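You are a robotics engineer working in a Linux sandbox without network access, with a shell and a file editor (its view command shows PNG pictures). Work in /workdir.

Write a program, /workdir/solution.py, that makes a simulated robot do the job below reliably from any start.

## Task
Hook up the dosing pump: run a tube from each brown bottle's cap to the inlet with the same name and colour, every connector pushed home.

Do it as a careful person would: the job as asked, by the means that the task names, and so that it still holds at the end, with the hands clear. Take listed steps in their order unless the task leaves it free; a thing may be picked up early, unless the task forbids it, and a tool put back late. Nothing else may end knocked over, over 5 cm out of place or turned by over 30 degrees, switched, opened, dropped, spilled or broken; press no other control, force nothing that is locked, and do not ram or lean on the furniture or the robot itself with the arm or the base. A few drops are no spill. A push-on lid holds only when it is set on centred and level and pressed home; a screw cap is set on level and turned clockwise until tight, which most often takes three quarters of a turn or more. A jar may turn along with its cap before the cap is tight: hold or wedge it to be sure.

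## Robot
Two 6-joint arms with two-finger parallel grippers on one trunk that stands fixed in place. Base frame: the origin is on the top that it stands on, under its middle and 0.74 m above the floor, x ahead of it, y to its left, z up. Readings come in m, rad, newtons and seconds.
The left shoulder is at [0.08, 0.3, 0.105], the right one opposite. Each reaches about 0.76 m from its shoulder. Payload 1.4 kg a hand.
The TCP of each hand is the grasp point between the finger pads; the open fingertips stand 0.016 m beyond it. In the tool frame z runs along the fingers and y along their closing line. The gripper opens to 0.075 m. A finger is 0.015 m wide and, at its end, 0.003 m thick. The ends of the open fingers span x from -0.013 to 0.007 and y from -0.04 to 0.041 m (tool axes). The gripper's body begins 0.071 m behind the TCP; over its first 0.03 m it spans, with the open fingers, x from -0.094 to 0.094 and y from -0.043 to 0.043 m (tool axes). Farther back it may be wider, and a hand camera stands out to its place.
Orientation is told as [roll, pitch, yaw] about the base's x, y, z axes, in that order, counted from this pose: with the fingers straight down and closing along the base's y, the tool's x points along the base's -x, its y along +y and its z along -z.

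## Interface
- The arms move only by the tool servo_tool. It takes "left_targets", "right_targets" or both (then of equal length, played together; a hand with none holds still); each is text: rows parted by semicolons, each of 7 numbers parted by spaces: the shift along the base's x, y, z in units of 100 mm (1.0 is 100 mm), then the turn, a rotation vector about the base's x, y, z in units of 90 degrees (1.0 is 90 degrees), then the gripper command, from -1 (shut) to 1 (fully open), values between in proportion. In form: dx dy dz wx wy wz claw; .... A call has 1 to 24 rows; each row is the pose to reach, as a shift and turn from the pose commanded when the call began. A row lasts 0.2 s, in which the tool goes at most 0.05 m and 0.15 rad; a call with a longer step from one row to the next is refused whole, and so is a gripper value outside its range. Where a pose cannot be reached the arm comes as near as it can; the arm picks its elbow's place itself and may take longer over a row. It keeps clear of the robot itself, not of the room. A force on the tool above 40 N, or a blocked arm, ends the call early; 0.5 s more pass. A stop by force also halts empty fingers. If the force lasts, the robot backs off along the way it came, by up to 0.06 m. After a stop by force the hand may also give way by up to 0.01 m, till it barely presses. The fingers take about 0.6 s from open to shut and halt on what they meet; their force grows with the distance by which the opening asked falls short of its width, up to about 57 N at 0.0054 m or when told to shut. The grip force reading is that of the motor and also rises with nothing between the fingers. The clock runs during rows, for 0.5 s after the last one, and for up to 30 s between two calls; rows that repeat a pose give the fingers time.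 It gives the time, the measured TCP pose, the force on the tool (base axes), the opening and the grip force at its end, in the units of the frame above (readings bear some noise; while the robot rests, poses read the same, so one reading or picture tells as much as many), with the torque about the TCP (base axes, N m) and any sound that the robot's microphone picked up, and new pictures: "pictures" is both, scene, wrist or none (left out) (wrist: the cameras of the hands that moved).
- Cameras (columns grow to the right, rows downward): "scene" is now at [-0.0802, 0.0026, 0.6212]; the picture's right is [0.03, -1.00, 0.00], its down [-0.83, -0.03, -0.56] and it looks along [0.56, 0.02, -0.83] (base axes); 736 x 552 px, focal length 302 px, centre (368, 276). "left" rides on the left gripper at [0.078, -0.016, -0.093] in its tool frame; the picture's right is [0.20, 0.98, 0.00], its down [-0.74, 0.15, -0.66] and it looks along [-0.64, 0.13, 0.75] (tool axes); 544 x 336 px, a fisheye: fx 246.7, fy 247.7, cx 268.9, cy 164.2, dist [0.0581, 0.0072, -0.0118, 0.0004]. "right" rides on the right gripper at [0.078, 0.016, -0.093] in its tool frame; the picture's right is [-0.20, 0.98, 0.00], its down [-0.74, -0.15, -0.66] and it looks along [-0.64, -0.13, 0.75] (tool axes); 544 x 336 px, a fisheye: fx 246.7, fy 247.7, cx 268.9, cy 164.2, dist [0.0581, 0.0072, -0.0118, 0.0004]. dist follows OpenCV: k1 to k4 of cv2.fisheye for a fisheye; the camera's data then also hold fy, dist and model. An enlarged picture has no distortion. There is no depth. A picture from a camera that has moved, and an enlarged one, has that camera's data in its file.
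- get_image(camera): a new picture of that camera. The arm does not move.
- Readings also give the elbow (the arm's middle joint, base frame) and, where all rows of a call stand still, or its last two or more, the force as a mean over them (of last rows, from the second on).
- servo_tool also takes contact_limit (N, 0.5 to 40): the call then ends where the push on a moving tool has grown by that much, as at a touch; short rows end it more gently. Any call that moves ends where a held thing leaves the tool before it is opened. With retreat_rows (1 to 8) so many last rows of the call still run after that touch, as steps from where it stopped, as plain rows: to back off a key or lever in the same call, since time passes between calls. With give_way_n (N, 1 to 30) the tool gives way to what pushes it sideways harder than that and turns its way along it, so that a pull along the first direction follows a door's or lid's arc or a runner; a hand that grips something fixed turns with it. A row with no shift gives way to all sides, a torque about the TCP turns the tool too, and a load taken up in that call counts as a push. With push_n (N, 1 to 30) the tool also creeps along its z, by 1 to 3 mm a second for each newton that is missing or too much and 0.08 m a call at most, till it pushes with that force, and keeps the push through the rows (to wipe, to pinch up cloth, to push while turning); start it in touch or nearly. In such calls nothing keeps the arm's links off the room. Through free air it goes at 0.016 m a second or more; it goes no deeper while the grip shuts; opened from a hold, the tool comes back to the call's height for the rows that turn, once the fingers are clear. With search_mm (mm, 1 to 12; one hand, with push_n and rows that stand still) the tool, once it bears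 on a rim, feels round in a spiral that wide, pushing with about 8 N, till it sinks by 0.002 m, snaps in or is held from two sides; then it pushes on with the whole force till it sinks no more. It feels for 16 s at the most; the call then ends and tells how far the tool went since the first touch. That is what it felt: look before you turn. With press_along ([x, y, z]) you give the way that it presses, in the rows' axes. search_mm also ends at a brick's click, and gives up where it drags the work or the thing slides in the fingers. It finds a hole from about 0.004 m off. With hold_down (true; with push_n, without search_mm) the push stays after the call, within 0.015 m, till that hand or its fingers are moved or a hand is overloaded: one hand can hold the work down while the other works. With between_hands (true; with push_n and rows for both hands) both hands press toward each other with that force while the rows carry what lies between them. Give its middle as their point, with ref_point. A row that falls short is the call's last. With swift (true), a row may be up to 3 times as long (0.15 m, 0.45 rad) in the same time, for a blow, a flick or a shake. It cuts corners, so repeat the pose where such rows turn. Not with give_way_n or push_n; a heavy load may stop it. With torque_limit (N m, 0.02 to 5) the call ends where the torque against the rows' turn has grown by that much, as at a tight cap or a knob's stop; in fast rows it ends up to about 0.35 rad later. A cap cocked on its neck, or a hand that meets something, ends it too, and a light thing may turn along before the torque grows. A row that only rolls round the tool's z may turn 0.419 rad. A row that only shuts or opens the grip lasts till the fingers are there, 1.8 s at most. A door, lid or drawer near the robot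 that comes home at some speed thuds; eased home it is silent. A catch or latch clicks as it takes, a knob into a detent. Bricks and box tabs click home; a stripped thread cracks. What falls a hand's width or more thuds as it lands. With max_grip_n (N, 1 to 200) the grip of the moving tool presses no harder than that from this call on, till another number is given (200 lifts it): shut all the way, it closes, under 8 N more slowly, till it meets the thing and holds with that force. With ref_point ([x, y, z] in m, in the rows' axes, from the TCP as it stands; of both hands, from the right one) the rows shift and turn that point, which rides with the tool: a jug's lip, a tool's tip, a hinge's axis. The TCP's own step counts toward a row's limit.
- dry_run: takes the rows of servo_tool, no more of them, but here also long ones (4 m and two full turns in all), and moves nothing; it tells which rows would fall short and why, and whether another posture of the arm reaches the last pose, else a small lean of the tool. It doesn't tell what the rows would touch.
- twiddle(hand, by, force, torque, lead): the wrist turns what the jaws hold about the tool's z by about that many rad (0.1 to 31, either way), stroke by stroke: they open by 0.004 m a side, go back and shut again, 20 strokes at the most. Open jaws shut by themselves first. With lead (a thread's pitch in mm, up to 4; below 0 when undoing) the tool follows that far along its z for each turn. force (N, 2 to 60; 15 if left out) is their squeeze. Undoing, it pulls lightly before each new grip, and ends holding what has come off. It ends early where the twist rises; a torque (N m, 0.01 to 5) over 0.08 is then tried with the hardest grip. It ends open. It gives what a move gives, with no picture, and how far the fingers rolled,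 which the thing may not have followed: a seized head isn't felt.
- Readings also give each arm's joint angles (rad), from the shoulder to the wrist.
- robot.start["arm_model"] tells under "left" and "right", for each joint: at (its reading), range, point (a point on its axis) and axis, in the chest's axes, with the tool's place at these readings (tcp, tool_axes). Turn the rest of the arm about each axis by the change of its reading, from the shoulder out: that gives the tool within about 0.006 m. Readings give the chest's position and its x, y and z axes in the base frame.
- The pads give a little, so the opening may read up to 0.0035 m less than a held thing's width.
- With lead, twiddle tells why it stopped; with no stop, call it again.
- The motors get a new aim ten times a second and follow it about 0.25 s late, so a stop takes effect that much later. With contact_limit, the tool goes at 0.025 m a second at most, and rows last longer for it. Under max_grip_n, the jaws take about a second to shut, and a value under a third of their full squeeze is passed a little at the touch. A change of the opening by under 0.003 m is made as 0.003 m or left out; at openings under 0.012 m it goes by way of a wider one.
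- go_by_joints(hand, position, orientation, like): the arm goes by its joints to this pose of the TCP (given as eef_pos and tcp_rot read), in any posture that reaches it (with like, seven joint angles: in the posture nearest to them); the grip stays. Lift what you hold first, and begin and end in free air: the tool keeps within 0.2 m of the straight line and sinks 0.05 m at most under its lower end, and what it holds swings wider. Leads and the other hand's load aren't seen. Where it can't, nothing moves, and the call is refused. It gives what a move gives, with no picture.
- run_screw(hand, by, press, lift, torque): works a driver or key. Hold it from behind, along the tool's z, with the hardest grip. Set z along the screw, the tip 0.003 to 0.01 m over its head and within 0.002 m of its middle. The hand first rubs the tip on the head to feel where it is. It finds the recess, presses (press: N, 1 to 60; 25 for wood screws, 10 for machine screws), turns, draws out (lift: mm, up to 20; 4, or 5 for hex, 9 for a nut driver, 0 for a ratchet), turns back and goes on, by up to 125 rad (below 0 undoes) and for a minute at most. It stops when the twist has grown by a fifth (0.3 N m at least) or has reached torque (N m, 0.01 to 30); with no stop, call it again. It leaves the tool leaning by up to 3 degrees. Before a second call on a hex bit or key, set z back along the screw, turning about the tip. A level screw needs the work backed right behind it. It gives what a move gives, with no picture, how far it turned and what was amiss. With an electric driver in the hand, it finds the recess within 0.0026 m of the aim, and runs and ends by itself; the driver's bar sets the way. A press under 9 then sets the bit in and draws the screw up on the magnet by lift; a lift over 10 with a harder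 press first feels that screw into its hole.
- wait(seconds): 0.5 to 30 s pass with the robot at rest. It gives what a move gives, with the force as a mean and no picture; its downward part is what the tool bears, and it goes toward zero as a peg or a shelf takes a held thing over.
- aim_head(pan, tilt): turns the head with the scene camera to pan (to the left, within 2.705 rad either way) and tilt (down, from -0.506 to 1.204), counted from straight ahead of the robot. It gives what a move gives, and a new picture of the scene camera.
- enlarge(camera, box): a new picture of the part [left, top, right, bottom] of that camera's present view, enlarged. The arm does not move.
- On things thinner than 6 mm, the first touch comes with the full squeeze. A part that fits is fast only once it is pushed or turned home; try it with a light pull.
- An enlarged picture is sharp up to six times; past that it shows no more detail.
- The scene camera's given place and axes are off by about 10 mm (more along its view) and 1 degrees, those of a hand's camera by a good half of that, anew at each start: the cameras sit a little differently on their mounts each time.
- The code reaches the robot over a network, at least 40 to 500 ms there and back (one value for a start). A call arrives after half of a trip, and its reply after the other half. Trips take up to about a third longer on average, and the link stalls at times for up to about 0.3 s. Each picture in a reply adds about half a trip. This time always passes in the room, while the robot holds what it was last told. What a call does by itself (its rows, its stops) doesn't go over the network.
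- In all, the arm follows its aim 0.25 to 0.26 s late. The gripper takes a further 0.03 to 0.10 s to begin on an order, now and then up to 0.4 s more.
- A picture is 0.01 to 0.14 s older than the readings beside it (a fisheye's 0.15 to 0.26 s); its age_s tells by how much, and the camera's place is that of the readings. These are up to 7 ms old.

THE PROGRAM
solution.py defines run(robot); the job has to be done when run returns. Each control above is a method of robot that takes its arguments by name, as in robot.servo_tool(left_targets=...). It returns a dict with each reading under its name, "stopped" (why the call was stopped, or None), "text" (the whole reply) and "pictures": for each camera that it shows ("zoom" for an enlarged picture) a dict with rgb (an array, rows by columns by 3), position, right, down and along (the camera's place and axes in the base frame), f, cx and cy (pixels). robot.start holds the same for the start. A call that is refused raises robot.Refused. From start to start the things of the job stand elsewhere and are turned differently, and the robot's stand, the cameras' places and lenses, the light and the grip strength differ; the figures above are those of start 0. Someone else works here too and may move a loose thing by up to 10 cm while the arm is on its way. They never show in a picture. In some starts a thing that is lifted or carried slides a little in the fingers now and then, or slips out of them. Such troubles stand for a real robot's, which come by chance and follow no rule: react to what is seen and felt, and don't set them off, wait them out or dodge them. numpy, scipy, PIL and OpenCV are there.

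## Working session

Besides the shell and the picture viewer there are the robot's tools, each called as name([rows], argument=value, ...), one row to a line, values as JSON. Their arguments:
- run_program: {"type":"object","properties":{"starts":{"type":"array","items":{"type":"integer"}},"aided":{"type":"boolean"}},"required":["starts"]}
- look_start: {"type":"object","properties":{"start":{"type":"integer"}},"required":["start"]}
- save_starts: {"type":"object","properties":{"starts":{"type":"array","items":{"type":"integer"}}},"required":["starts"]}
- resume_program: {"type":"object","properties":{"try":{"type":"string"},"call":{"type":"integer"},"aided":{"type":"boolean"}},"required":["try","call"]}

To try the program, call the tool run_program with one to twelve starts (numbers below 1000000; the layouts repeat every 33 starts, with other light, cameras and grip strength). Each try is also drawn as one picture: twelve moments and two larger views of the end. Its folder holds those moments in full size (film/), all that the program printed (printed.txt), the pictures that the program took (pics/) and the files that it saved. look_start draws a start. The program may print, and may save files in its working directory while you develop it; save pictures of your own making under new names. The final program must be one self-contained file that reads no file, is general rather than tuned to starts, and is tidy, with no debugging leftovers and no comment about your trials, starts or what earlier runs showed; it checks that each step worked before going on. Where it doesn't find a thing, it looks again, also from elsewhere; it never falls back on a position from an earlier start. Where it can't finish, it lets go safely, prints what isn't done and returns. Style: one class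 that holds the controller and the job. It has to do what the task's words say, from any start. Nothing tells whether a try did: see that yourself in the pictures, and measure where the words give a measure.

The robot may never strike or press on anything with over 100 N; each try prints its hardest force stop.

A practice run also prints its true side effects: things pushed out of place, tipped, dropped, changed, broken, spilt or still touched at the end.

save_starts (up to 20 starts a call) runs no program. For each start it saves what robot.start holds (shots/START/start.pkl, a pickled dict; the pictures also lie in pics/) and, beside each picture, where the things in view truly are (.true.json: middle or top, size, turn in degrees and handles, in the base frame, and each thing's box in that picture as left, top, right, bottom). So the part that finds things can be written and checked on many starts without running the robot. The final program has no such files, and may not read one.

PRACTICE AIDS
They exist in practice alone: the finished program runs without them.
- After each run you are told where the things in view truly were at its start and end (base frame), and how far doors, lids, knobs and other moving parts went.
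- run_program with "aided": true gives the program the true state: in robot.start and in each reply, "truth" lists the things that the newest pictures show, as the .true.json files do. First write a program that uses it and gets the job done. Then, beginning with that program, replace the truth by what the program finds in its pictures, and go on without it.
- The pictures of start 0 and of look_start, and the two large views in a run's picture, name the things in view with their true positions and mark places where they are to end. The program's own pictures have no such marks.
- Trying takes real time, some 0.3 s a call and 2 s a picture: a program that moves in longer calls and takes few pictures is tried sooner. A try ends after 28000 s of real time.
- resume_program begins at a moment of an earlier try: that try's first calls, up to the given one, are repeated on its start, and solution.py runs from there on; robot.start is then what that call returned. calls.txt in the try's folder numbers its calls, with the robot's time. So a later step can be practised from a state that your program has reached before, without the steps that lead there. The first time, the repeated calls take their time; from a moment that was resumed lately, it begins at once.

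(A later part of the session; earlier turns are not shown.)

run_program(starts=[34,42,44,45,46,47,48,49,50,53,54,55], aided=true)

```text
start 34: the program ran to its end; ended at 1285 s after 832 calls; force stops 0; side effects: none; picture: runs/062_start34/film.png
truly, at the start (base frame, m): feed tube middle [0.395, 0.08, 0.003]; tube connector middle [0.391, -0.167, 0.006], turned -1.0 degrees; tube connector middle [0.401, 0.327, 0.006], turned 179.0 degrees; feed tube middle [0.34, 0.017, 0.004]; tube connector middle [0.344, -0.229, 0.006], turned -1.0 degrees; tube connector middle [0.305, 0.26, 0.006], turned -165.0 degrees; feed tube middle [0.337, 0.082, 0.003]; tube connector middle [0.305, -0.163, 0.006], turned -7.0 degrees; tube connector middle [0.373, 0.325, 0.006], turned 169.0 degrees; feed tube middle [0.272, -0.016, 0.003]; tube connector middle [0.293, -0.262, 0.006], turned 5.0 degrees; tube connector middle [0.25, 0.23, 0.006], turned -175.0 degrees; catch bottle middle [0.3, -0.383, 0.046], turned 90.0 degrees; catch bottle middle [0.3, -0.467, 0.046], turned 90.0 degrees; marine feed bottle middle [0.175, 0.295, 0.055], turned 90.0 degrees; violet feed bottle middle [0.175, 0.215, 0.055], turned 90.0 degrees
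truly, at the end (base frame, m): feed tube middle [0.249, 0.217, 0.154]; tube connector middle [0.153, 0.124, 0.086], turned -60.0 degrees; tube connector middle [0.176, 0.295, 0.113], turned -56.0 degrees; feed tube middle [0.258, 0.119, 0.142]; tube connector middle [0.168, 0.025, 0.086], turned -70.0 degrees; tube connector middle [0.176, 0.215, 0.113], turned -87.0 degrees; feed tube middle [0.24, -0.053, 0.162]; tube connector middle [0.176, -0.195, 0.113], turned -40.0 degrees; tube connector middle [0.16, 0.074, 0.086], turned -46.0 degrees; feed tube middle [0.253, -0.082, 0.096]; tube connector middle [0.175, -0.115, 0.113], turned -70.0 degrees; tube connector middle [0.175, -0.024, 0.086], turned -55.0 degrees; scent card middle [0.275, 0.525, 0.033], turned 90.0 degrees; yellow divider middle [0.305, 0.525, 0.03], turned 90.0 degrees; yellow divider middle [0.335, 0.525, 0.03], turned 90.0 degrees; black divider middle [0.365, 0.525, 0.03], turned 90.0 degrees
all tubes are hooked up

start 42: the program ran to its end; ended at 1150 s after 759 calls; force stops 0; side effects: none; picture: runs/062_start42/film.png
truly, at the start (base frame, m): feed tube middle [0.383, 0.066, 0.003]; tube connector middle [0.385, -0.181, 0.006], turned 0.0 degrees; tube connector middle [0.381, 0.313, 0.006], turned -180.0 degrees; feed tube middle [0.36, -0.019, 0.003]; tube connector middle [0.36, -0.266, 0.006], turned 0.0 degrees; tube connector middle [0.362, 0.228, 0.006], turned 180.0 degrees; feed tube middle [0.293, -0.059, 0.003]; tube connector middle [0.29, -0.305, 0.006], turned -1.0 degrees; tube connector middle [0.295, 0.189, 0.006], turned 179.0 degrees; feed tube middle [0.248, 0.086, 0.003]; tube connector middle [0.264, 0.332, 0.006], turned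 176.0 degrees; catch bottle middle [0.3, -0.383, 0.046], turned 90.0 degrees; catch bottle middle [0.3, -0.467, 0.046], turned 90.0 degrees; marine feed bottle middle [0.175, 0.295, 0.055], turned 90.0 degrees; violet feed bottle middle [0.175, 0.215, 0.055], turned 90.0 degrees; black divider middle [0.395, 0.525, 0.03], turned 90.0 degrees
truly, at the end (base frame, m): feed tube middle [0.32, 0.124, 0.073]; tube connector middle [0.184, 0.125, 0.086], turned -61.0 degrees; tube connector middle [0.347, 0.264, 0.007], turned -127.0 degrees; feed tube middle [0.24, -0.045, 0.171]; tube connector middle [0.175, -0.195, 0.113], turned -41.0 degrees; tube connector middle [0.18, 0.076, 0.086], turned -37.0 degrees; feed tube middle [0.26, 0.112, 0.129]; tube connector middle [0.177, 0.026, 0.086], turned -81.0 degrees; tube connector middle [0.176, 0.215, 0.113], turned -96.0 degrees; feed tube middle [0.26, -0.087, 0.141]; tube connector middle [0.176, -0.115, 0.113], turned -80.0 degrees; tube connector middle [0.173, -0.024, 0.086], turned -56.0 degrees; scent card middle [0.275, 0.525, 0.033], turned 90.0 degrees; yellow divider middle [0.305, 0.525, 0.03], turned 90.0 degrees; yellow divider middle [0.335, 0.525, 0.03], turned 90.0 degrees; catch bottle middle [0.3, -0.467, 0.046], turned 90.0 degrees
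giving up: the left hand cannot reach [0.18 0.29 0.18]
not done: 1 of the four tubes are not hooked up

start 44: the program ran to its end; ended at 1328 s after 823 calls; force stops 0; side effects: none; picture: runs/062_start44/film.png
truly, at the start (base frame, m): feed tube middle [0.402, 0.0, 0.003]; tube connector middle [0.389, -0.247, 0.006], turned -3.0 degrees; tube connector middle [0.416, 0.246, 0.006], turned 177.0 degrees; feed tube middle [0.281, -0.074, 0.003]; tube connector middle [0.276, -0.321, 0.006], turned -1.0 degrees; tube connector middle [0.288, 0.173, 0.006], turned 179.0 degrees; feed tube middle [0.334, 0.079, 0.003]; tube connector middle [0.313, -0.167, 0.006], turned -5.0 degrees; tube connector middle [0.353, 0.325, 0.006], turned 175.0 degrees; feed tube middle [0.24, 0.048, 0.003]; tube connector middle [0.248, -0.199, 0.006], turned 2.0 degrees; tube connector middle [0.232, 0.295, 0.006], turned -178.0 degrees; catch bottle middle [0.3, -0.383, 0.046], turned 90.0 degrees; catch bottle middle [0.3, -0.467, 0.046], turned 90.0 degrees; marine feed bottle middle [0.175, 0.295, 0.055], turned 90.0 degrees; violet feed bottle middle [0.175, 0.215, 0.055], turned 90.0 degrees
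truly, at the end (base frame, m): feed tube middle [0.297, 0.12, 0.072]; tube connector middle [0.147, 0.126, 0.086], turned -62.0 degrees; tube connector middle [0.356, 0.254, 0.006], turned -147.0 degrees; feed tube middle [0.239, -0.052, 0.116]; tube connector middle [0.175, -0.115, 0.113], turned -73.0 degrees; tube connector middle [0.153, -0.024, 0.086], turned -59.0 degrees; feed tube middle [0.226, -0.067, 0.17]; tube connector middle [0.176, -0.195, 0.114], turned -53.0 degrees; tube connector middle [0.149, 0.076, 0.086], turned -50.0 degrees; feed tube middle [0.246, 0.115, 0.127]; tube connector middle [0.151, 0.026, 0.086], turned -82.0 degrees; tube connector middle [0.176, 0.215, 0.113], turned -69.0 degrees; scent card middle [0.275, 0.525, 0.033], turned 90.0 degrees; yellow divider middle [0.305, 0.525, 0.03], turned 90.0 degrees; yellow divider middle [0.335, 0.525, 0.03], turned 90.0 degrees; catch bottle middle [0.3, -0.467, 0.046], turned 90.0 degrees
giving up: the left hand cannot reach [0.17 0.29 0.18]
not done: 1 of the four tubes are not hooked up

start 45: the program ran to its end; ended at 1784 s after 1161 calls; force stops 0; side effects: none; picture: runs/062_start45/film.png
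truly, at the start (base frame, m): feed tube middle [0.393, -0.063, 0.003]; tube connector middle [0.414, -0.309, 0.006], turned 5.0 degrees; tube connector middle [0.373, 0.183, 0.006], turned -175.0 degrees; feed tube middle [0.338, -0.008, 0.004]; tube connector middle [0.345, -0.255, 0.006], turned 1.0 degrees; tube connector middle [0.338, 0.239, 0.006], turned -179.0 degrees; feed tube middle [0.342, 0.087, 0.003]; tube connector middle [0.313, -0.158, 0.006], turned -5.0 degrees; tube connector middle [0.378, 0.331, 0.006], turned 173.0 degrees; feed tube middle [0.285, -0.024, 0.003]; tube connector middle [0.31, -0.27, 0.006], turned 6.0 degrees; tube connector middle [0.258, 0.222, 0.006], turned -174.0 degrees; catch bottle middle [0.3, -0.383, 0.046], turned 90.0 degrees; catch bottle middle [0.3, -0.467, 0.046], turned 90.0 degrees; marine feed bottle middle [0.175, 0.295, 0.055], turned 90.0 degrees; violet feed bottle middle [0.175, 0.215, 0.055], turned 90.0 degrees
truly, at the end (base frame, m): feed tube middle [0.254, -0.056, 0.156]; tube connector middle [0.176, -0.195, 0.113], turned -58.0 degrees; tube connector middle [0.186, 0.069, 0.086], turned -37.0 degrees; feed tube middle [0.26, 0.23, 0.154]; tube connector middle [0.186, 0.119, 0.086], turned 31.0 degrees; tube connector middle [0.176, 0.295, 0.113], turned -146.0 degrees; feed tube middle [0.264, 0.115, 0.121]; tube connector middle [0.186, 0.019, 0.086], turned -78.0 degrees; tube connector middle [0.176, 0.215, 0.113], turned -86.0 degrees; feed tube middle [0.256, -0.081, 0.093]; tube connector middle [0.175, -0.115, 0.113], turned -79.0 degrees; tube connector middle [0.186, -0.031, 0.086], turned -46.0 degrees; scent card middle [0.275, 0.525, 0.033], turned 90.0 degrees; yellow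 divider middle [0.305, 0.525, 0.03], turned 90.0 degrees; yellow divider middle [0.335, 0.525, 0.03], turned 90.0 degrees; catch bottle middle [0.3, -0.467, 0.046], turned 90.0 degrees
all tubes are hooked up

start 46: the program ran to its end; ended at 1267 s after 791 calls; force stops 0; side effects: none; picture: runs/062_start46/film.png
truly, at the start (base frame, m): feed tube middle [0.358, -0.039, 0.003]; tube connector middle [0.317, -0.281, 0.006], turned -8.0 degrees; tube connector middle [0.41, 0.202, 0.006], turned 170.0 degrees; feed tube middle [0.377, -0.049, 0.003]; tube connector middle [0.386, -0.293, 0.006], turned -15.0 degrees; tube connector middle [0.347, 0.195, 0.006], turned 177.0 degrees; feed tube middle [0.321, 0.039, 0.004]; tube connector middle [0.374, -0.2, 0.006], turned 12.0 degrees; tube connector middle [0.309, 0.281, 0.006], turned 175.0 degrees; feed tube middle [0.247, 0.013, 0.003]; tube connector middle [0.245, -0.234, 0.006], turned 0.0 degrees; tube connector middle [0.248, 0.26, 0.006], turned 180.0 degrees; catch bottle middle [0.3, -0.383, 0.046], turned 90.0 degrees; catch bottle middle [0.3, -0.467, 0.046], turned 90.0 degrees; marine feed bottle middle [0.175, 0.295, 0.055], turned 90.0 degrees; violet feed bottle middle [0.175, 0.215, 0.055], turned 90.0 degrees
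truly, at the end (base frame, m): feed tube middle [0.262, 0.122, 0.131]; tube connector middle [0.177, 0.023, 0.087], turned -77.0 degrees; tube connector middle [0.175, 0.215, 0.113], turned -97.0 degrees; feed tube middle [0.244, -0.061, 0.123]; tube connector middle [0.175, -0.195, 0.113], turned -66.0 degrees; tube connector middle [0.174, 0.073, 0.086], turned -67.0 degrees; feed tube middle [0.25, -0.092, 0.096]; tube connector middle [0.175, -0.115, 0.113], turned -78.0 degrees; tube connector middle [0.179, -0.027, 0.086], turned -57.0 degrees; feed tube middle [0.251, 0.211, 0.174]; tube connector middle [0.171, 0.124, 0.087], turned -59.0 degrees; tube connector middle [0.176, 0.295, 0.113], turned -68.0 degrees; catch bottle middle [0.3, -0.467, 0.046], turned 90.0 degrees; scent card middle [0.275, 0.525, 0.033], turned 90.0 degrees; yellow divider middle [0.305, 0.525, 0.03], turned 90.0 degrees; yellow divider middle [0.335, 0.525, 0.03], turned 90.0 degrees
all tubes are hooked up

start 47: the program ran to its end; ended at 1339 s after 796 calls; force stops 0; side effects: none; picture: runs/062_start47/film.png
truly, at the start (base frame, m): feed tube middle [0.38, -0.023, 0.003]; tube connector middle [0.39, -0.269, 0.006], turned 2.0 degrees; tube connector middle [0.371, 0.224, 0.006], turned -178.0 degrees; feed tube middle [0.274, 0.007, 0.004]; tube connector middle [0.366, -0.218, 0.006], turned 32.0 degrees; tube connector middle [0.235, 0.249, 0.006], turned 179.0 degrees; feed tube middle [0.292, 0.009, 0.004]; tube connector middle [0.273, -0.232, 0.006], turned -17.0 degrees; tube connector middle [0.309, 0.251, 0.006], turned 164.0 degrees; feed tube middle [0.303, 0.084, 0.003]; tube connector middle [0.242, -0.155, 0.006], turned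 -10.0 degrees; tube connector middle [0.355, 0.326, 0.006], turned 169.0 degrees; catch bottle middle [0.3, -0.383, 0.046], turned 90.0 degrees; catch bottle middle [0.3, -0.467, 0.046], turned 90.0 degrees; marine feed bottle middle [0.175, 0.295, 0.055], turned 90.0 degrees; violet feed bottle middle [0.175, 0.215, 0.055], turned 90.0 degrees
truly, at the end (base frame, m): feed tube middle [0.222, -0.073, 0.182]; tube connector middle [0.175, -0.195, 0.113], turned -69.0 degrees; tube connector middle [0.162, 0.071, 0.086], turned -47.0 degrees; feed tube middle [0.248, 0.216, 0.175]; tube connector middle [0.164, 0.122, 0.087], turned -70.0 degrees; tube connector middle [0.176, 0.295, 0.113], turned -67.0 degrees; feed tube middle [0.254, -0.069, 0.134]; tube connector middle [0.175, -0.115, 0.113], turned -80.0 degrees; tube connector middle [0.159, -0.028, 0.086], turned -57.0 degrees; feed tube middle [0.242, 0.098, 0.17]; tube connector middle [0.16, 0.021, 0.086], turned -79.0 degrees; tube connector middle [0.177, 0.215, 0.113], turned -87.0 degrees; scent card middle [0.275, 0.525, 0.033], turned 90.0 degrees; catch bottle middle [0.3, -0.467, 0.046], turned 90.0 degrees; yellow divider middle [0.305, 0.525, 0.03], turned 90.0 degrees; yellow divider middle [0.335, 0.525, 0.03], turned 90.0 degrees
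all tubes are hooked up

start 48: the program ran to its end; ended at 1036 s after 772 calls; force stops 0; side effects: none; picture: runs/062_start48/film.png
truly, at the start (base frame, m): feed tube middle [0.403, 0.024, 0.003]; tube connector middle [0.408, -0.223, 0.006], turned 1.0 degrees; tube connector middle [0.399, 0.271, 0.006], turned -179.0 degrees; feed tube middle [0.356, 0.063, 0.003]; tube connector middle [0.354, -0.184, 0.006], turned 0.0 degrees; tube connector middle [0.358, 0.31, 0.006], turned 180.0 degrees; feed tube middle [0.314, 0.05, 0.003]; tube connector middle [0.304, -0.195, 0.006], turned -7.0 degrees; tube connector middle [0.309, 0.296, 0.006], turned 180.0 degrees; feed tube middle [0.279, -0.051, 0.004]; tube connector middle [0.228, -0.292, 0.006], turned -11.0 degrees; tube connector middle [0.354, 0.182, 0.009], turned 154.0 degrees; catch bottle middle [0.3, -0.383, 0.046], turned 90.0 degrees; catch bottle middle [0.3, -0.467, 0.046], turned 90.0 degrees; marine feed bottle middle [0.175, 0.295, 0.055], turned 90.0 degrees; black divider middle [0.395, 0.525, 0.03], turned 90.0 degrees
truly, at the end (base frame, m): feed tube middle [0.243, 0.213, 0.179]; tube connector middle [0.153, 0.124, 0.087], turned -51.0 degrees; tube connector middle [0.176, 0.295, 0.113], turned -70.0 degrees; feed tube middle [0.23, -0.056, 0.176]; tube connector middle [0.175, -0.195, 0.113], turned -60.0 degrees; tube connector middle [0.156, 0.073, 0.086], turned -49.0 degrees; feed tube middle [0.241, 0.104, 0.173]; tube connector middle [0.158, 0.023, 0.086], turned -69.0 degrees; tube connector middle [0.176, 0.215, 0.113], turned -80.0 degrees; feed tube middle [0.256, -0.066, 0.136]; tube connector middle [0.175, -0.115, 0.113],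 turned -69.0 degrees; tube connector middle [0.161, -0.026, 0.086], turned -59.0 degrees; scent card middle [0.275, 0.525, 0.033], turned 90.0 degrees; yellow divider middle [0.305, 0.525, 0.03], turned 90.0 degrees; catch bottle middle [0.3, -0.467, 0.046], turned 90.0 degrees; yellow divider middle [0.335, 0.525, 0.03], turned 90.0 degrees
all tubes are hooked up

start 49: the program ran to its end; ended at 1379 s after 875 calls; force stops 0; side effects: none; picture: runs/062_start49/film.png
truly, at the start (base frame, m): feed tube middle [0.401, -0.004, 0.003]; tube connector middle [0.392, -0.251, 0.006], turned -2.0 degrees; tube connector middle [0.412, 0.242, 0.006], turned 178.0 degrees; feed tube middle [0.339, -0.017, 0.003]; tube connector middle [0.335, -0.264, 0.006], turned -1.0 degrees; tube connector middle [0.344, 0.23, 0.006], turned 179.0 degrees; feed tube middle [0.304, 0.086, 0.003]; tube connector middle [0.305, -0.161, 0.006], turned 0.0 degrees; tube connector middle [0.301, 0.333, 0.006], turned -180.0 degrees; feed tube middle [0.263, -0.02, 0.003]; tube connector middle [0.257, -0.267, 0.006], turned -1.0 degrees; tube connector middle [0.268, 0.227, 0.006], turned 179.0 degrees; catch bottle middle [0.3, -0.383, 0.046], turned 90.0 degrees; catch bottle middle [0.3, -0.467, 0.046], turned 90.0 degrees; marine feed bottle middle [0.175, 0.295, 0.055], turned 90.0 degrees; black divider middle [0.395, 0.525, 0.03], turned 90.0 degrees
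truly, at the end (base frame, m): feed tube middle [0.267, 0.232, 0.155]; tube connector middle [0.192, 0.126, 0.086], turned -60.0 degrees; tube connector middle [0.176, 0.295, 0.113], turned -70.0 degrees; feed tube middle [0.232, -0.064, 0.19]; tube connector middle [0.176, -0.195, 0.113], turned -59.0 degrees; tube connector middle [0.191, 0.076, 0.086], turned -39.0 degrees; feed tube middle [0.265, 0.105, 0.145]; tube connector middle [0.191, 0.026, 0.086], turned -89.0 degrees; tube connector middle [0.175, 0.215, 0.113], turned -89.0 degrees; feed tube middle [0.269, -0.081, 0.141]; tube connector middle [0.175, -0.115, 0.113], turned -80.0 degrees; tube connector middle [0.19, -0.024, 0.086], turned -49.0 degrees; scent card middle [0.275, 0.525, 0.033], turned 90.0 degrees; yellow divider middle [0.305, 0.525, 0.03], turned 90.0 degrees; yellow divider middle [0.335, 0.525, 0.03], turned 90.0 degrees; black divider middle [0.365, 0.525, 0.03], turned 90.0 degrees
all tubes are hooked up

start 50: the program ran to its end; ended at 1357 s after 740 calls; force stops 0; side effects: none; picture: runs/062_start50/film.png
truly, at the start (base frame, m): feed tube middle [0.403, -0.021, 0.003]; tube connector middle [0.384, -0.267, 0.006], turned -4.0 degrees; tube connector middle [0.422, 0.226, 0.006], turned 176.0 degrees; feed tube middle [0.372, 0.055, 0.003]; tube connector middle [0.343, -0.19, 0.006], turned -8.0 degrees; tube connector middle [0.402, 0.301, 0.006], turned 173.0 degrees; feed tube middle [0.288, 0.132, 0.004]; tube connector middle [0.362, -0.1, 0.006], turned 18.0 degrees; tube connector middle [0.275, 0.368, 0.006], turned 164.0 degrees; feed tube middle [0.31, 0.068, 0.003]; tube connector middle [0.239, -0.168, 0.006], turned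 -17.0 degrees; tube connector middle [0.352, 0.311, 0.006], turned 177.0 degrees; catch bottle middle [0.3, -0.383, 0.046], turned 90.0 degrees; catch bottle middle [0.3, -0.467, 0.046], turned 90.0 degrees; marine feed bottle middle [0.175, 0.295, 0.055], turned 90.0 degrees; black divider middle [0.395, 0.525, 0.03], turned 90.0 degrees
truly, at the end (base frame, m): feed tube middle [0.324, 0.136, 0.068]; tube connector middle [0.175, 0.124, 0.087], turned -58.0 degrees; tube connector middle [0.369, 0.284, 0.006], turned -147.0 degrees; feed tube middle [0.259, 0.125, 0.126]; tube connector middle [0.175, 0.025, 0.086], turned -80.0 degrees; tube connector middle [0.176, 0.215, 0.113], turned -91.0 degrees; feed tube middle [0.259, -0.091, 0.137]; tube connector middle [0.175, -0.115, 0.114], turned -80.0 degrees; tube connector middle [0.175, -0.025, 0.086], turned -59.0 degrees; feed tube middle [0.247, -0.068, 0.159]; tube connector middle [0.176, -0.195, 0.113], turned -69.0 degrees; tube connector middle [0.175, 0.075, 0.086], turned -51.0 degrees; scent card middle [0.275, 0.525, 0.033], turned 90.0 degrees; yellow divider middle [0.305, 0.525, 0.03], turned 90.0 degrees; yellow divider middle [0.335, 0.525, 0.03], turned 90.0 degrees; black divider middle [0.365, 0.525, 0.03], turned 90.0 degrees
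giving up: the left hand cannot reach [0.18 0.29 0.18]
not done: 1 of the four tubes are not hooked up

start 53: the program ran to its end; ended at 1399 s after 836 calls; force stops 0; side effects: none; picture: runs/062_start53/film.png
truly, at the start (base frame, m): feed tube middle [0.361, -0.026, 0.003]; tube connector middle [0.398, -0.27, 0.006], turned 8.0 degrees; tube connector middle [0.326, 0.219, 0.006], turned -172.0 degrees; feed tube middle [0.247, -0.012, 0.003]; tube connector middle [0.278, -0.256, 0.006], turned 8.0 degrees; tube connector middle [0.235, 0.235, 0.006], turned -179.0 degrees; feed tube middle [0.311, 0.048, 0.003]; tube connector middle [0.318, -0.199, 0.006], turned 2.0 degrees; tube connector middle [0.302, 0.295, 0.006], turned -178.0 degrees; feed tube middle [0.263, 0.091, 0.003]; tube connector middle [0.289, -0.154, 0.006], turned 9.0 degrees; tube connector middle [0.252, 0.338, 0.006], turned -179.0 degrees; catch bottle middle [0.3, -0.383, 0.046], turned 90.0 degrees; catch bottle middle [0.3, -0.467, 0.046], turned 90.0 degrees; marine feed bottle middle [0.175, 0.295, 0.055], turned 90.0 degrees; black divider middle [0.395, 0.525, 0.03], turned 90.0 degrees
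truly, at the end (base frame, m): feed tube middle [0.317, 0.119, 0.073]; tube connector middle [0.177, 0.125, 0.086], turned -38.0 degrees; tube connector middle [0.355, 0.248, 0.006], turned -134.0 degrees; feed tube middle [0.252, -0.072, 0.109]; tube connector middle [0.175, -0.115, 0.113], turned -76.0 degrees; tube connector middle [0.178, -0.025, 0.086], turned -72.0 degrees; feed tube middle [0.259, 0.108, 0.126]; tube connector middle [0.178, 0.024, 0.086], turned -76.0 degrees; tube connector middle [0.175, 0.214, 0.113], turned -92.0 degrees; feed tube middle [0.25, -0.061, 0.154]; tube connector middle [0.176, -0.195, 0.113], turned -67.0 degrees; tube connector middle [0.178, 0.075, 0.086], turned -28.0 degrees; scent card middle [0.275, 0.525, 0.033], turned 90.0 degrees; yellow divider middle [0.305, 0.525, 0.03], turned 90.0 degrees; yellow divider middle [0.335, 0.525, 0.03], turned 90.0 degrees; black divider middle [0.365, 0.525, 0.03], turned 90.0 degrees
giving up: the left hand cannot reach [0.18 0.29 0.18]
not done: 1 of the four tubes are not hooked up

start 54: the program ran to its end; ended at 1398 s after 857 calls; force stops 0; side effects: none; picture: runs/062_start54/film.png
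truly, at the start (base frame, m): feed tube middle [0.364, -0.046, 0.004]; tube connector middle [0.312, -0.284, 0.006], turned -5.0 degrees; tube connector middle [0.4, 0.193, 0.006], turned -175.0 degrees; feed tube middle [0.344, 0.049, 0.003]; tube connector middle [0.381, -0.191, 0.006], turned 20.0 degrees; tube connector middle [0.344, 0.294, 0.006], turned -179.0 degrees; feed tube middle [0.304, 0.027, 0.003]; tube connector middle [0.297, -0.219, 0.006], turned -4.0 degrees; tube connector middle [0.305, 0.274, 0.006], turned 180.0 degrees; feed tube middle [0.279, -0.03, 0.003]; tube connector middle [0.274, -0.277, 0.006], turned -1.0 degrees; tube connector middle [0.283, 0.217, 0.006], turned 179.0 degrees; catch bottle middle [0.3, -0.383, 0.046], turned 90.0 degrees; catch bottle middle [0.3, -0.467, 0.046], turned 90.0 degrees; marine feed bottle middle [0.175, 0.295, 0.055], turned 90.0 degrees; violet feed bottle middle [0.175, 0.215, 0.055], turned 90.0 degrees
truly, at the end (base frame, m): feed tube middle [0.262, 0.125, 0.139]; tube connector middle [0.178, 0.026, 0.086], turned -79.0 degrees; tube connector middle [0.175, 0.215, 0.113], turned -87.0 degrees; feed tube middle [0.259, 0.213, 0.168]; tube connector middle [0.179, 0.126, 0.086], turned -70.0 degrees; tube connector middle [0.176, 0.295, 0.113], turned -68.0 degrees; feed tube middle [0.242, -0.063, 0.175]; tube connector middle [0.176, -0.195, 0.113], turned -69.0 degrees; tube connector middle [0.179, 0.076, 0.086], turned -57.0 degrees; feed tube middle [0.257, -0.082, 0.109]; tube connector middle [0.175, -0.115, 0.113], turned -80.0 degrees; tube connector middle [0.178, -0.024, 0.086], turned -66.0 degrees; scent card middle [0.275, 0.525, 0.033], turned 90.0 degrees; yellow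 divider middle [0.305, 0.525, 0.03], turned 90.0 degrees; yellow divider middle [0.335, 0.525, 0.03], turned 90.0 degrees; catch bottle middle [0.3, -0.467, 0.046], turned 90.0 degrees
all tubes are hooked up

start 55: the program ran to its end; ended at 1453 s after 851 calls; force stops 0; side effects: none; picture: runs/062_start55/film.png
truly, at the start (base frame, m): feed tube middle [0.413, 0.008, 0.003]; tube connector middle [0.416, -0.239, 0.006], turned 1.0 degrees; tube connector middle [0.411, 0.255, 0.006], turned -179.0 degrees; feed tube middle [0.383, 0.092, 0.003]; tube connector middle [0.403, -0.154, 0.006], turned 5.0 degrees; tube connector middle [0.364, 0.338, 0.006], turned -175.0 degrees; feed tube middle [0.331, 0.031, 0.003]; tube connector middle [0.344, -0.216, 0.006], turned 3.0 degrees; tube connector middle [0.317, 0.278, 0.006], turned -177.0 degrees; feed tube middle [0.267, -0.021, 0.003]; tube connector middle [0.264, -0.268, 0.006], turned -1.0 degrees; tube connector middle [0.269, 0.226, 0.006], turned 179.0 degrees; catch bottle middle [0.3, -0.383, 0.046], turned 90.0 degrees; catch bottle middle [0.3, -0.467, 0.046], turned 90.0 degrees; marine feed bottle middle [0.175, 0.295, 0.055], turned 90.0 degrees; thumb nut middle [0.185, -0.385, 0.033], turned 90.0 degrees
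truly, at the end (base frame, m): feed tube middle [0.25, 0.211, 0.165]; tube connector middle [0.156, 0.127, 0.086], turned -72.0 degrees; tube connector middle [0.175, 0.295, 0.113], turned -65.0 degrees; feed tube middle [0.226, -0.057, 0.169]; tube connector middle [0.175, -0.195, 0.113], turned -81.0 degrees; tube connector middle [0.152, 0.078, 0.086], turned -46.0 degrees; feed tube middle [0.238, 0.106, 0.16]; tube connector middle [0.148, 0.028, 0.086], turned -91.0 degrees; tube connector middle [0.176, 0.215, 0.113], turned -75.0 degrees; feed tube middle [0.245, -0.061, 0.155]; tube connector middle [0.175, -0.115, 0.113], turned -82.0 degrees; tube connector middle [0.144, -0.022, 0.086], turned -55.0 degrees; scent card middle [0.275, 0.525, 0.033], turned 90.0 degrees; yellow divider middle [0.305, 0.525, 0.03], turned 90.0 degrees; yellow divider middle [0.335, 0.525, 0.03], turned 90.0 degrees; black divider middle [0.365, 0.525, 0.03], turned 90.0 degrees
the right hand has lost its connector
all tubes are hooked up
```

```bash
cd /workdir; python3 sm.py 062 1300 | sed -e 's/ inlet/ i/g; s/ cap/ c/g; s/left/L/g; s/right/R/g; s/ push OK//g'
```

```text
062_start34 t=1283 Pl lay Pr 59° Sl 26° 59° Sr 18° [l i az190 26° F@193]228 [r c az180 19°]262 Pl lay Pr 58° Sr 24° 57° Sl 10° [r i az180 25°]395 [l c az160 11°]471 Pr lay Pl 58° Sl 19° 58° Sr 9° [l i az200 19°]611 [r c az210 9° F@630]654 Pl lay Pr 58° Sr 24° 57° Sl 12° [r i az190 24°]791 [l c az190 12° F@811]824 "all tubes are hooked up"@832

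062_start42 t=1150 Pl lay Pr 61° Sl 23° 59° Sr 16° [l i az190 23°]195 [r c az170 16°]235 Pr lay Pl 64° Sr 20° 59° Sl 10° [r i az170 20°]374 [l c az150 10° F@392]413 Pr lay Pl 59° Sl 21° 63° Sr 6° [l i az210 21°]556 [r c az210 6° F@574]591 Pl lay Pr 57° Sr 26° 58° Sl 5° [r i az190 26°]739 [l c az190 "giving up: the L hand cannot reach [0.18 0.29 0.18]"@750 PUTl@750 "not done: 1 of the four tubes are not hooked up"@759

062_start44 t=1328 Pr lay Pl 58° Sl 34° Sl 23° 64° Sr 15° [l i az190 24° F@190]208 [r c az180 15°]239 Pr lay Pl 58° Sr 22° 58° Sl 15° [r i az170 22°]392 [l c az180 12°]434 Pl lay Pr 58° Sl 24° Sl 20° 65° Sr 4° [l i az200 20°]585 [r c az200 4° F@602]622 Pr lay Pl 59° Sr 26° 57° Sl 6° [r i az190 26° push]803 [l c az190 "giving up: the L hand cannot reach [0.17 0.29 0.18]"@814 PUTl@814 "not done: 1 of the four tubes are not hooked up"@823

062_start45 t=1783 Pr lay Pl 61° Sl 21° 56° Sr 24° Sr 16° [l i az200 22° F@188]233 [r c az170 17°]262 Pr lay Pl 56° Sr 24° 58° Sl 10° 10° PUTl@367 lay Pl 48° Sl 4° 5° PUTl@429 lay Pl 73° 73° PUTl@474 lay Pl 49° Sl 5° 5° PUTl@542 lay Pl 48° Sl 7° 7° PUTl@601 lay Pl 68° 68° PUTl@644 lay Pl 48° Sl 8° [r i az170 25°]743 [l c az160 7° F@760]779 Pl lay Pr 60° Sl 21° 56° Sr 19° Sr 13° [l i az210 21° F@914]931 [r c az190 13°]964 Pr lay Pl 56° Sr 33° Sr 26° 61° Sl 9° [r i az190 25°]1121 [l c az190 9° F@1140]1153 "all tubes are hooked up"@1161

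062_start46 t=1265 Pl lay Pr 58° Sl 24° 56° Sr 21° [l i az190 24°]205 [r c az170 21°]236 Pr lay Pl 57° Sr 19° 58° Sl 11° [r i az170 20°]374 [l c az150 11°]405 Pl lay Pr 60° Sl 15° 58° Sr 17° [l i az180 15°]545 [r c az180 17°]575 "search ['(255.2 259.6)', '(265.9 -233.8)']"@602 Pr lay Pl 58° Sr 26° 58° Sl 17° Sl 7° [r i az190 26°]748 [l c az180 8° F@767]783 "all tubes are hooked up"@791

062_start47 t=1337 Pr lay Pl 55° Sl 27° 60° Sr 19° [l i az190 27°]197 [r c az170 20°]228 Pl lay Pr 60° Sr 24° 55° Sl 12° [r i az170 24° F@351]382 [l c az160 12° push]441 Pl lay Pr 56° Sl 23° 59° Sr 13° [l i az200 24°]576 [r c az180 13°]613 Pr lay Pl 59° Sr 29° 55° Sl 9° [r i az180 30°]756 [l c az180 9° F@776]788 "all tubes are hooked up"@796

062_start48 t=1036 Pr lay Pl 58° Sl 21° 59° Sr 21° [l i az190 21°]191 [r c az180 21°]221 Pl lay Pr 56° Sr 19° 57° Sl 13° [r i az180 20°]376 [l c az170 13°]406 Pl lay Pr 57° Sl 19° 56° Sr 10° [l i az200 20°]553 [r c az190 10° F@570]583 Pl lay Pr 56° Sr 23° 58° Sl 8° [r i az200 24°]730 [l c az180 8° F@751]764 "all tubes are hooked up"@772

062_start49 t=1378 Pr lay Pl 56° Sl 24° 58° Sr 18° [l i az200 25°]204 [r c az170 18°]239 Pl lay Pr 56° Sr 28° Sr 21° 61° Sl 10° [r i az160 21°]413 [l c az160 10° F@430]444 Pr lay Pl 56° Sl 21° 57° Sr 18° Sr 12° [l i az210 22°]598 [r c az190 12° F@616]636 Pr lay Pl 57° Sr 32° Sr 25° 56° Sl 8° [r i az190 25° push]823 [l c az180 8° F@841]867 "all tubes are hooked up"@875

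062_start50 t=1357 Pl lay Pr 57° Sl 23° 58° Sr 18° [l i az190 24°]198 [r c az170 18°]230 Pr lay Pl 58° Sr 26° 57° Sl 9° [r i az170 27°]379 [l c az160 9° F@396]411 Pl lay Pr 61° Sl 19° 59° Sr 15° [l i az200 19° F@528]548 [r c az180 15°]583 Pr lay Pl 60° Sr 25° 57° Sl 6° [r i az190 25°]722 [l c az190 "giving up: the L hand cannot reach [0.18 0.29 0.18]"@731 PUTl@731 "not done: 1 of the four tubes are not hooked up"@740

062_start53 t=1399 Pr lay Pl 61° Sl 20° 57° Sr 25° Sr 16° [l i az180 21°]208 [r c az170 17°]245 Pl lay Pr 58° Sr 27° 62° Sl 9° [r i az170 27°]396 [l c az160 9° F@414]430 Pr lay Pl 63° Sl 12° 58° Sr 18° [l i az180 12°]564 [r c az180 18°]602 Pl lay Pr 57° Sr 25° 62° Sl 11° [r i az190 25° push push STOP(the arm was blocke)@782 FAIL]@782 [r i az210 25°]816 [l c az190 "giving up: the L hand cannot reach [0.18 0.29 0.18]"@827 PUTl@827 "not done: 1 of the four tubes are not hooked up"@836

062_start54 t=1396 Pr lay Pl 59° Sl 20° 55° Sr 24° Sr 21° [l i az180 20°]223 [r c az170 21°]254 Pr lay Pl 55° Sr 30° Sr 25° 61° Sl 11° [r i az170 25°]420 [l c az160 12°]459 Pr lay Pl 59° Sl 18° 56° Sr 23° Sr 17° [l i az190 19°]632 [r c az180 17° F@649]664 Pl lay Pr 56° Sr 30° 60° Sl 6° [r i az180 30°]817 [l c az180 6° F@835]849 "all tubes are hooked up"@857

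062_start55 t=1450 Pr lay Pl 58° Sl 22° 58° Sr 20° [l i az190 22°]202 [r c az170 20°]248 Pl lay Pr 58° Sr 28° Sr 20° 60° Sl 13° [r i az160 20° push]436 [l c az170 13°]475 Pl lay Pr 58° Sl 22° 59° Sr 19° [l i az200 22°]606 [r c az170 19°]639 Pr lay Pl STOP(the held thing lef)@696 heard:thud@696 "the R hand has lost its connector"@698 lay Pr 59° Sr 29° 59° Sl 6° [r i az180 30° push short@807 OK]811 [l c az180 7° F@829]843 "all tubes are hooked up"@851
```

```bash
cd /workdir && wc -l src/*.py && cat src/7_plug.py
```

```text
   94 src/0_head.py
   75 src/1_math.py
  162 src/2_move.py
  240 src/3_see.py
   61 src/4_see2.py
  173 src/5_survey.py
  175 src/6_pick.py
  230 src/7_plug.py
  131 src/8_job.py
 1341 total
    # ---------------------------------------------------------------- swinging a connector round

    def wanted_angle(self, hand, socket):
        """Close to its base an arm has room only for a spigot nearly along the fingers; far off it must lean."""
        distance = np.linalg.norm((socket["place"] - self.arm_base(hand))[:2])
        return np.radians(np.interp(distance, (0.115, 0.16, 0.22, 0.44), (9, 16, 20, 27)))

    def draw_in(self, hand, aim, point, step, rise):
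        """Leads a point of the tool inward and up by so much, whatever holds it back; returns the new command."""
        twist = np.r_[-step, 0.0, rise, 0.7 * self.turn_of(EDGE_AXES @ self.pose(hand)[1].T)]
        q = aim + np.linalg.solve(self.jacobian(hand, self.joints(hand), point), twist)
        stopped = self.play({hand: [aim, q]}, pace=0.25, rest=1)
        if stopped:
            raise InterruptedError(stopped)
        return q

    def feel_edge(self, hand, point, level, steps):
        """Draws a point of the tool inward on a level; returns the command if it stalls at the bench's edge."""
        aim, stalls = self.joints(hand), 0
        for _ in range(steps):
            x, _, z = self.where(hand, point)
            aim = self.draw_in(hand, aim, point, EDGE_STEP, 0.8 * (level - z))
            stalls = stalls + 1 if x - self.where(hand, point)[0] < 0.4 * EDGE_STEP else 0
            if stalls == 2:
                return aim
        return None

    def hook(self, hand, spot):
        """Feels the bench's top with the spigot and lowers it behind the edge; returns the level that it is on."""
        tip = self.held[hand]["tip"]
        self.settle(hand, spot + [-0.012, 0.0, 0.02], EDGE_AXES, tip, 0.003)
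        self.bear_down(hand, spot + [-0.012, 0.0, -0.025], EDGE_AXES, tip)
        level = np.clip(self.where(hand, tip)[2], spot[2] - 0.01, spot[2] + 0.01) - SWING_DEPTH
        self.shift(hand, 0.02 * UP)
        for leg in (((-0.012, 0.018), (0.03, 0.018), (0.036, 0.0), (0.02, 0.0)), ((0.008, 0.0),)):
            self.go({hand: [self.reach(hand, spot * FLAT + [ahead, 0.0, level + height], EDGE_AXES, tip)
                            for ahead, height in leg]}, pace=0.5, rest=1)
        return level

    def swing(self, hand, spot, angle):
        """Draws the spigot against the bench's edge, so that the connector turns in a loose grip to this angle."""
        held, level = self.held[hand], self.hook(hand, spot)
        pivot = held["tip"] - SWING_RADIUS * held["axis"]
        aim = self.feel_edge(hand, held["tip"], level, 7)
        if aim is None:
            return
        edge = self.where(hand, held["tip"])[0]
        self.grip(hand, 0.0, max_grip_n=LOOSE_GRIP)
        for _ in range(16):
            x, _, z = self.where(hand, pivot)
            slant = np.arcsin(np.clip((x - edge) / SWING_RADIUS, -1, 1))
            left = slant + np.arcsin(self.pose(hand)[1][0, 2]) - angle
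            sunk = level - z + SWING_RADIUS * np.cos(slant)
            self.rocked(left + angle, np.array([x - edge, 0, -sunk]))
            if left < 0.04:
                break
            aim = self.draw_in(hand, aim, pivot, np.clip(0.45 * SWING_RADIUS * left, 0.001, EDGE_STEP), 0.8 * sunk)
        self.grip(hand, 0.0, max_grip_n=FULL_GRIP)

    def ready_connector(self, hand, socket, tether):
        """Swings the held connector to the angle that its socket needs, or finds it in need of a better grip."""
        held, wanted = self.held[hand], self.wanted_angle(hand, socket)
        y = tether["place"][1] if tether["plugged"] else self.middle + 0.26 * SIDE[hand]
        spot = self.free_spot([self.edge[hand] - 0.012], y + np.array([0.0, 0.015, -0.015, 0.03, -0.03]))
        spot += self.bias[hand] + 0.012 * AHEAD
        self.travel(hand, self.reach(hand, spot + TRAVEL_HEIGHT * UP, EDGE_AXES))
        for attempt in range(5):
            for height in (0.05, 0.08):
                self.go({hand: [self.reach(hand, spot + [0.015, 0.0, height], EDGE_AXES)]}, pace=0.6, rest=1)
                sits = self.inspect(hand) and held["middle"][0] > -0.0085 and 0.011 < held["middle"][2] < 0.02
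                if sits:
                    break
            held["swung"] = held["proper"] = sits and -0.3 < held["angle"] - wanted < 0.07
            if held["swung"] or not sits or attempt == 4 or held["angle"] < wanted:
                return
            self.swing(hand, spot, wanted - 0.04)

    # ---------------------------------------------------------------- plugging in

    def plug_axes(self, hand, azimuth, normal):
        """Tool axes that point the held spigot into a hole, with the camera toward this azimuth."""
        axis = self.held[hand]["axis"]
        across = self.unit(np.cross(axis, AHEAD))
        beside = self.unit(np.cross(-normal, self.heading(azimuth)))
        return np.c_[-normal, beside, np.cross(-normal, beside)] @ np.array([axis, across, np.cross(axis, across)])

    def plug_azimuth(self, hand, socket):
        """The way to face that leaves the joints, the bench and the robot itself the most room for the push."""
        tip, options = self.held[hand]["tip"], []
        for azimuth in np.radians(np.arange(120, 241, 10)):
            R = self.plug_axes(hand, azimuth, UP)
            p = socket["place"] - 0.009 * UP - R @ tip
            q = self.joints_for(hand, p + self.bias[hand] + 0.012 * UP, R)
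            if self.joint_room(q) > -0.03:
                loaded = q + self.yielding(hand, q, tip, -26 * UP)
                room = self.clearance(hand, p + 0.012 * UP, R, 0.03)
                score = (min(self.joint_room(q), 0.2) + 10 * min(room, 0.012)
                         - 2 * np.linalg.norm(self.chain(hand, loaded)[0] - p) - 0.03 * abs(azimuth - np.pi)
                         - 0.05 * sum(abs(azimuth - tried) < 0.25 for tried in socket["tried"]))
                options.append((score, azimuth, q, loaded))
        options.sort(key=lambda option: -option[0])
        reached = []
        for _, azimuth, q, loaded in options:
            track = [self.chain(hand, x)[:2] for x in (*np.linspace(self.joints(hand), q, 5), loaded)]
            track.append((track[4][0] - [0.018, 0.0, 0.02], track[4][1]))
            text = self.call("dry_run", **{hand + "_targets": self.rows(hand, track)})["text"]
            if not re.search(r"short: row [\d, ]*5", text):
                if "body" not in text:
                    return azimuth
                reached.append(azimuth)
        return next(iter(reached + [option[1] for option in options]), None)

    def press(self, hand, aim, R, force):
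        """One step toward pressing the spigot down with this force, the tool kept at R; returns the new command."""
        J = self.jacobian(hand, self.joints(hand), self.held[hand]["tip"])
        twist = np.r_[0, 0, 0, 0.7 * self.turn_of(R @ self.pose(hand)[1].T)]
        step = (1.1 * J[:3].T @ (self.force(hand) - force * UP) / JOINT_STIFFNESS
                + np.linalg.solve(J.T @ J + 1e-4 * np.eye(6), J.T @ twist))
        stopped = self.play({hand: [aim, aim + step]}, pace=0.35, rest=2)
        return self.joints(hand) if stopped else aim + step

    def locate(self, hand, socket, hole, span):
        """Sights the hole; returns it as the readings will tell it once the spigot is there, and its seen axis."""
        seen = self.sight(hand, socket, hole, span)
        if seen is None:
            return None
        tip = self.where(hand, self.held[hand]["tip"])
        return tip + self.turn(np.cross(seen[1], UP)) @ (seen[0] - tip), seen[1]

    def align(self, hand, socket, azimuth):
        """Finds the hole from ever nearer; a touch just beyond it tells how far the spigot reaches."""
        held, hole, normal = self.held[hand], socket["place"] + self.bias[hand], UP
        beyond = -0.008 * self.heading(azimuth)
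        for height in (0.08, 0.105, 0.045):
            self.settle(hand, hole + height * UP, self.plug_axes(hand, azimuth, UP), held["tip"], 0.008)
            if self.inspect(hand):
                break
        if held["angle"] > self.wanted_angle(hand, socket) + 0.12:
            held["swung"] = False
            return None
        for offset, span in ((0.045 * UP, 0.055), (0.018 * UP, 0.028), (0.008 * UP + beyond, 0.025)):
            R = self.plug_axes(hand, azimuth, normal)
            self.settle(hand, hole + offset, R, held["tip"], offset[2] / 8)
            seen = self.locate(hand, socket, hole, span)
            if not seen:
                return None
            hole, normal = seen[0], self.unit(normal + seen[1] * 3)
        seen = self.bear_down(hand, hole - 0.01 * UP + beyond, R, held["tip"]) and self.sight(hand, socket, hole, 0.025)
        if not seen:
            return None
        lens = self.mount[hand]["place"] + self.lens[hand]
        eye, tip = self.where(hand, lens), self.where(hand, held["tip"])
        held["tip"] = lens + (held["tip"] - lens) * ((seen[0] - eye) @ normal) / ((tip - eye) @ normal)
        return seen[0], self.plug_axes(hand, azimuth, normal)

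    def set_on(self, hand, spot, R):
        """Lowers the spigot into the mouth of a hole, making up for how the arm drifts; tells whether it is there."""
        tip, drift = self.held[hand]["tip"], np.zeros(3)
        for _ in range(6):
            self.settle(hand, spot - drift + 0.003 * UP, R, tip, 0.0005)
            misses = []
            for place in (spot - drift - 0.002 * UP, spot - 0.0025 * UP, spot - 0.003 * UP):
                self.go({hand: [self.reach(hand, place, R, tip)]}, pace=0.5, rest=1)
                misses.append((self.where(hand, tip) - spot) * FLAT)
                if np.linalg.norm(misses[-1]) < 0.0009:
                    return True
                if self.force(hand)[2] > 3:
                    break
            drift = np.clip(drift + 0.6 * misses[0], -0.003, 0.003)
            self.shift(hand, 0.005 * UP)
        return False

    def push_home(self, hand, R):
        """Pushes with growing force till the connector snaps in or proves to stand on the rim, and eases off."""
        tip, q = self.held[hand]["tip"], self.joints(hand)
        aim, rim = q + self.yielding(hand, q, tip, -self.force(hand)), self.where(hand, tip)[2]
        self.sounds = ""
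        for force in (6, 11, 15, 18, 21, 24, 27, 30, 33):
            aim = self.press(hand, aim, R, force)
            if "snap" in self.sounds or (force >= 18 and rim - self.where(hand, tip)[2] < 0.0035):
                break
        for _ in range(7):
            if self.force(hand)[2] > 3.5:
                aim = self.press(hand, aim, R, max(self.force(hand)[2] - 8, 1))
        return "snap" in self.sounds

    def insert(self, hand, socket, hole, R):
        """Sets the spigot on the hole and pushes it home; where it meets the rim, it tries again."""
        tip, rim = self.held[hand]["tip"], self.where(hand, self.held[hand]["tip"])[2]
        for _ in range(2):
            self.shift(hand, (rim + 0.01 - self.where(hand, tip)[2]) * UP)
            self.settle(hand, hole * FLAT + (rim + 0.006) * UP, R, tip)
            seen = self.locate(hand, socket, hole, 0.025)
            if not seen:
                return False
            hole = seen[0]
            if self.set_on(hand, hole * FLAT + rim * UP, R) and self.push_home(hand, R):
                return True
        return False

    def plug(self, hand, socket):
        """Plugs the held connector into a socket, from above the tubes that are there, and draws the hand back."""
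        held, inlet = self.held[hand], socket["kind"] == "inlet"
        if inlet:
            self.follow_pump()
        place = socket["place"] + self.bias[hand]
        way_in = ([0.15, 0.0, 0.16], [0.02, 0.0, 0.16], [0.0, 0.0, 0.08]) if inlet else (
            [0.08, -0.03 * SIDE[hand], 0.08], [0.02, 0.0, 0.07])
        self.travel(hand, self.upright(hand, place + way_in[0] + 0.02 * UP, -AHEAD))
        azimuth = self.plug_azimuth(hand, socket)
        if azimuth is None:
            held["proper"] = False
            return
        socket["tried"].append(azimuth)
        path = [self.reach(hand, place + offset, self.plug_axes(hand, azimuth, UP), held["tip"]) for offset in way_in]
        self.go({hand: path}, pace=0.7)
        try:
            aligned = self.align(hand, socket, azimuth)
            if aligned and self.insert(hand, socket, *aligned):
                socket["plugged"], self.held[hand] = True, None
                self.grip(hand, 0.03)
            elif len(socket["tried"]) % 3 == 0:
                held["proper"] = False
        finally:
            self.shift(hand, 0.025 * UP, pace=0.4)
            if self.held[hand] or not inlet:
                self.go({hand: path[::-1]}, pace=0.7)
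            if not self.held[hand]:
                self.rise([hand], CLEAR_HEIGHT)
```

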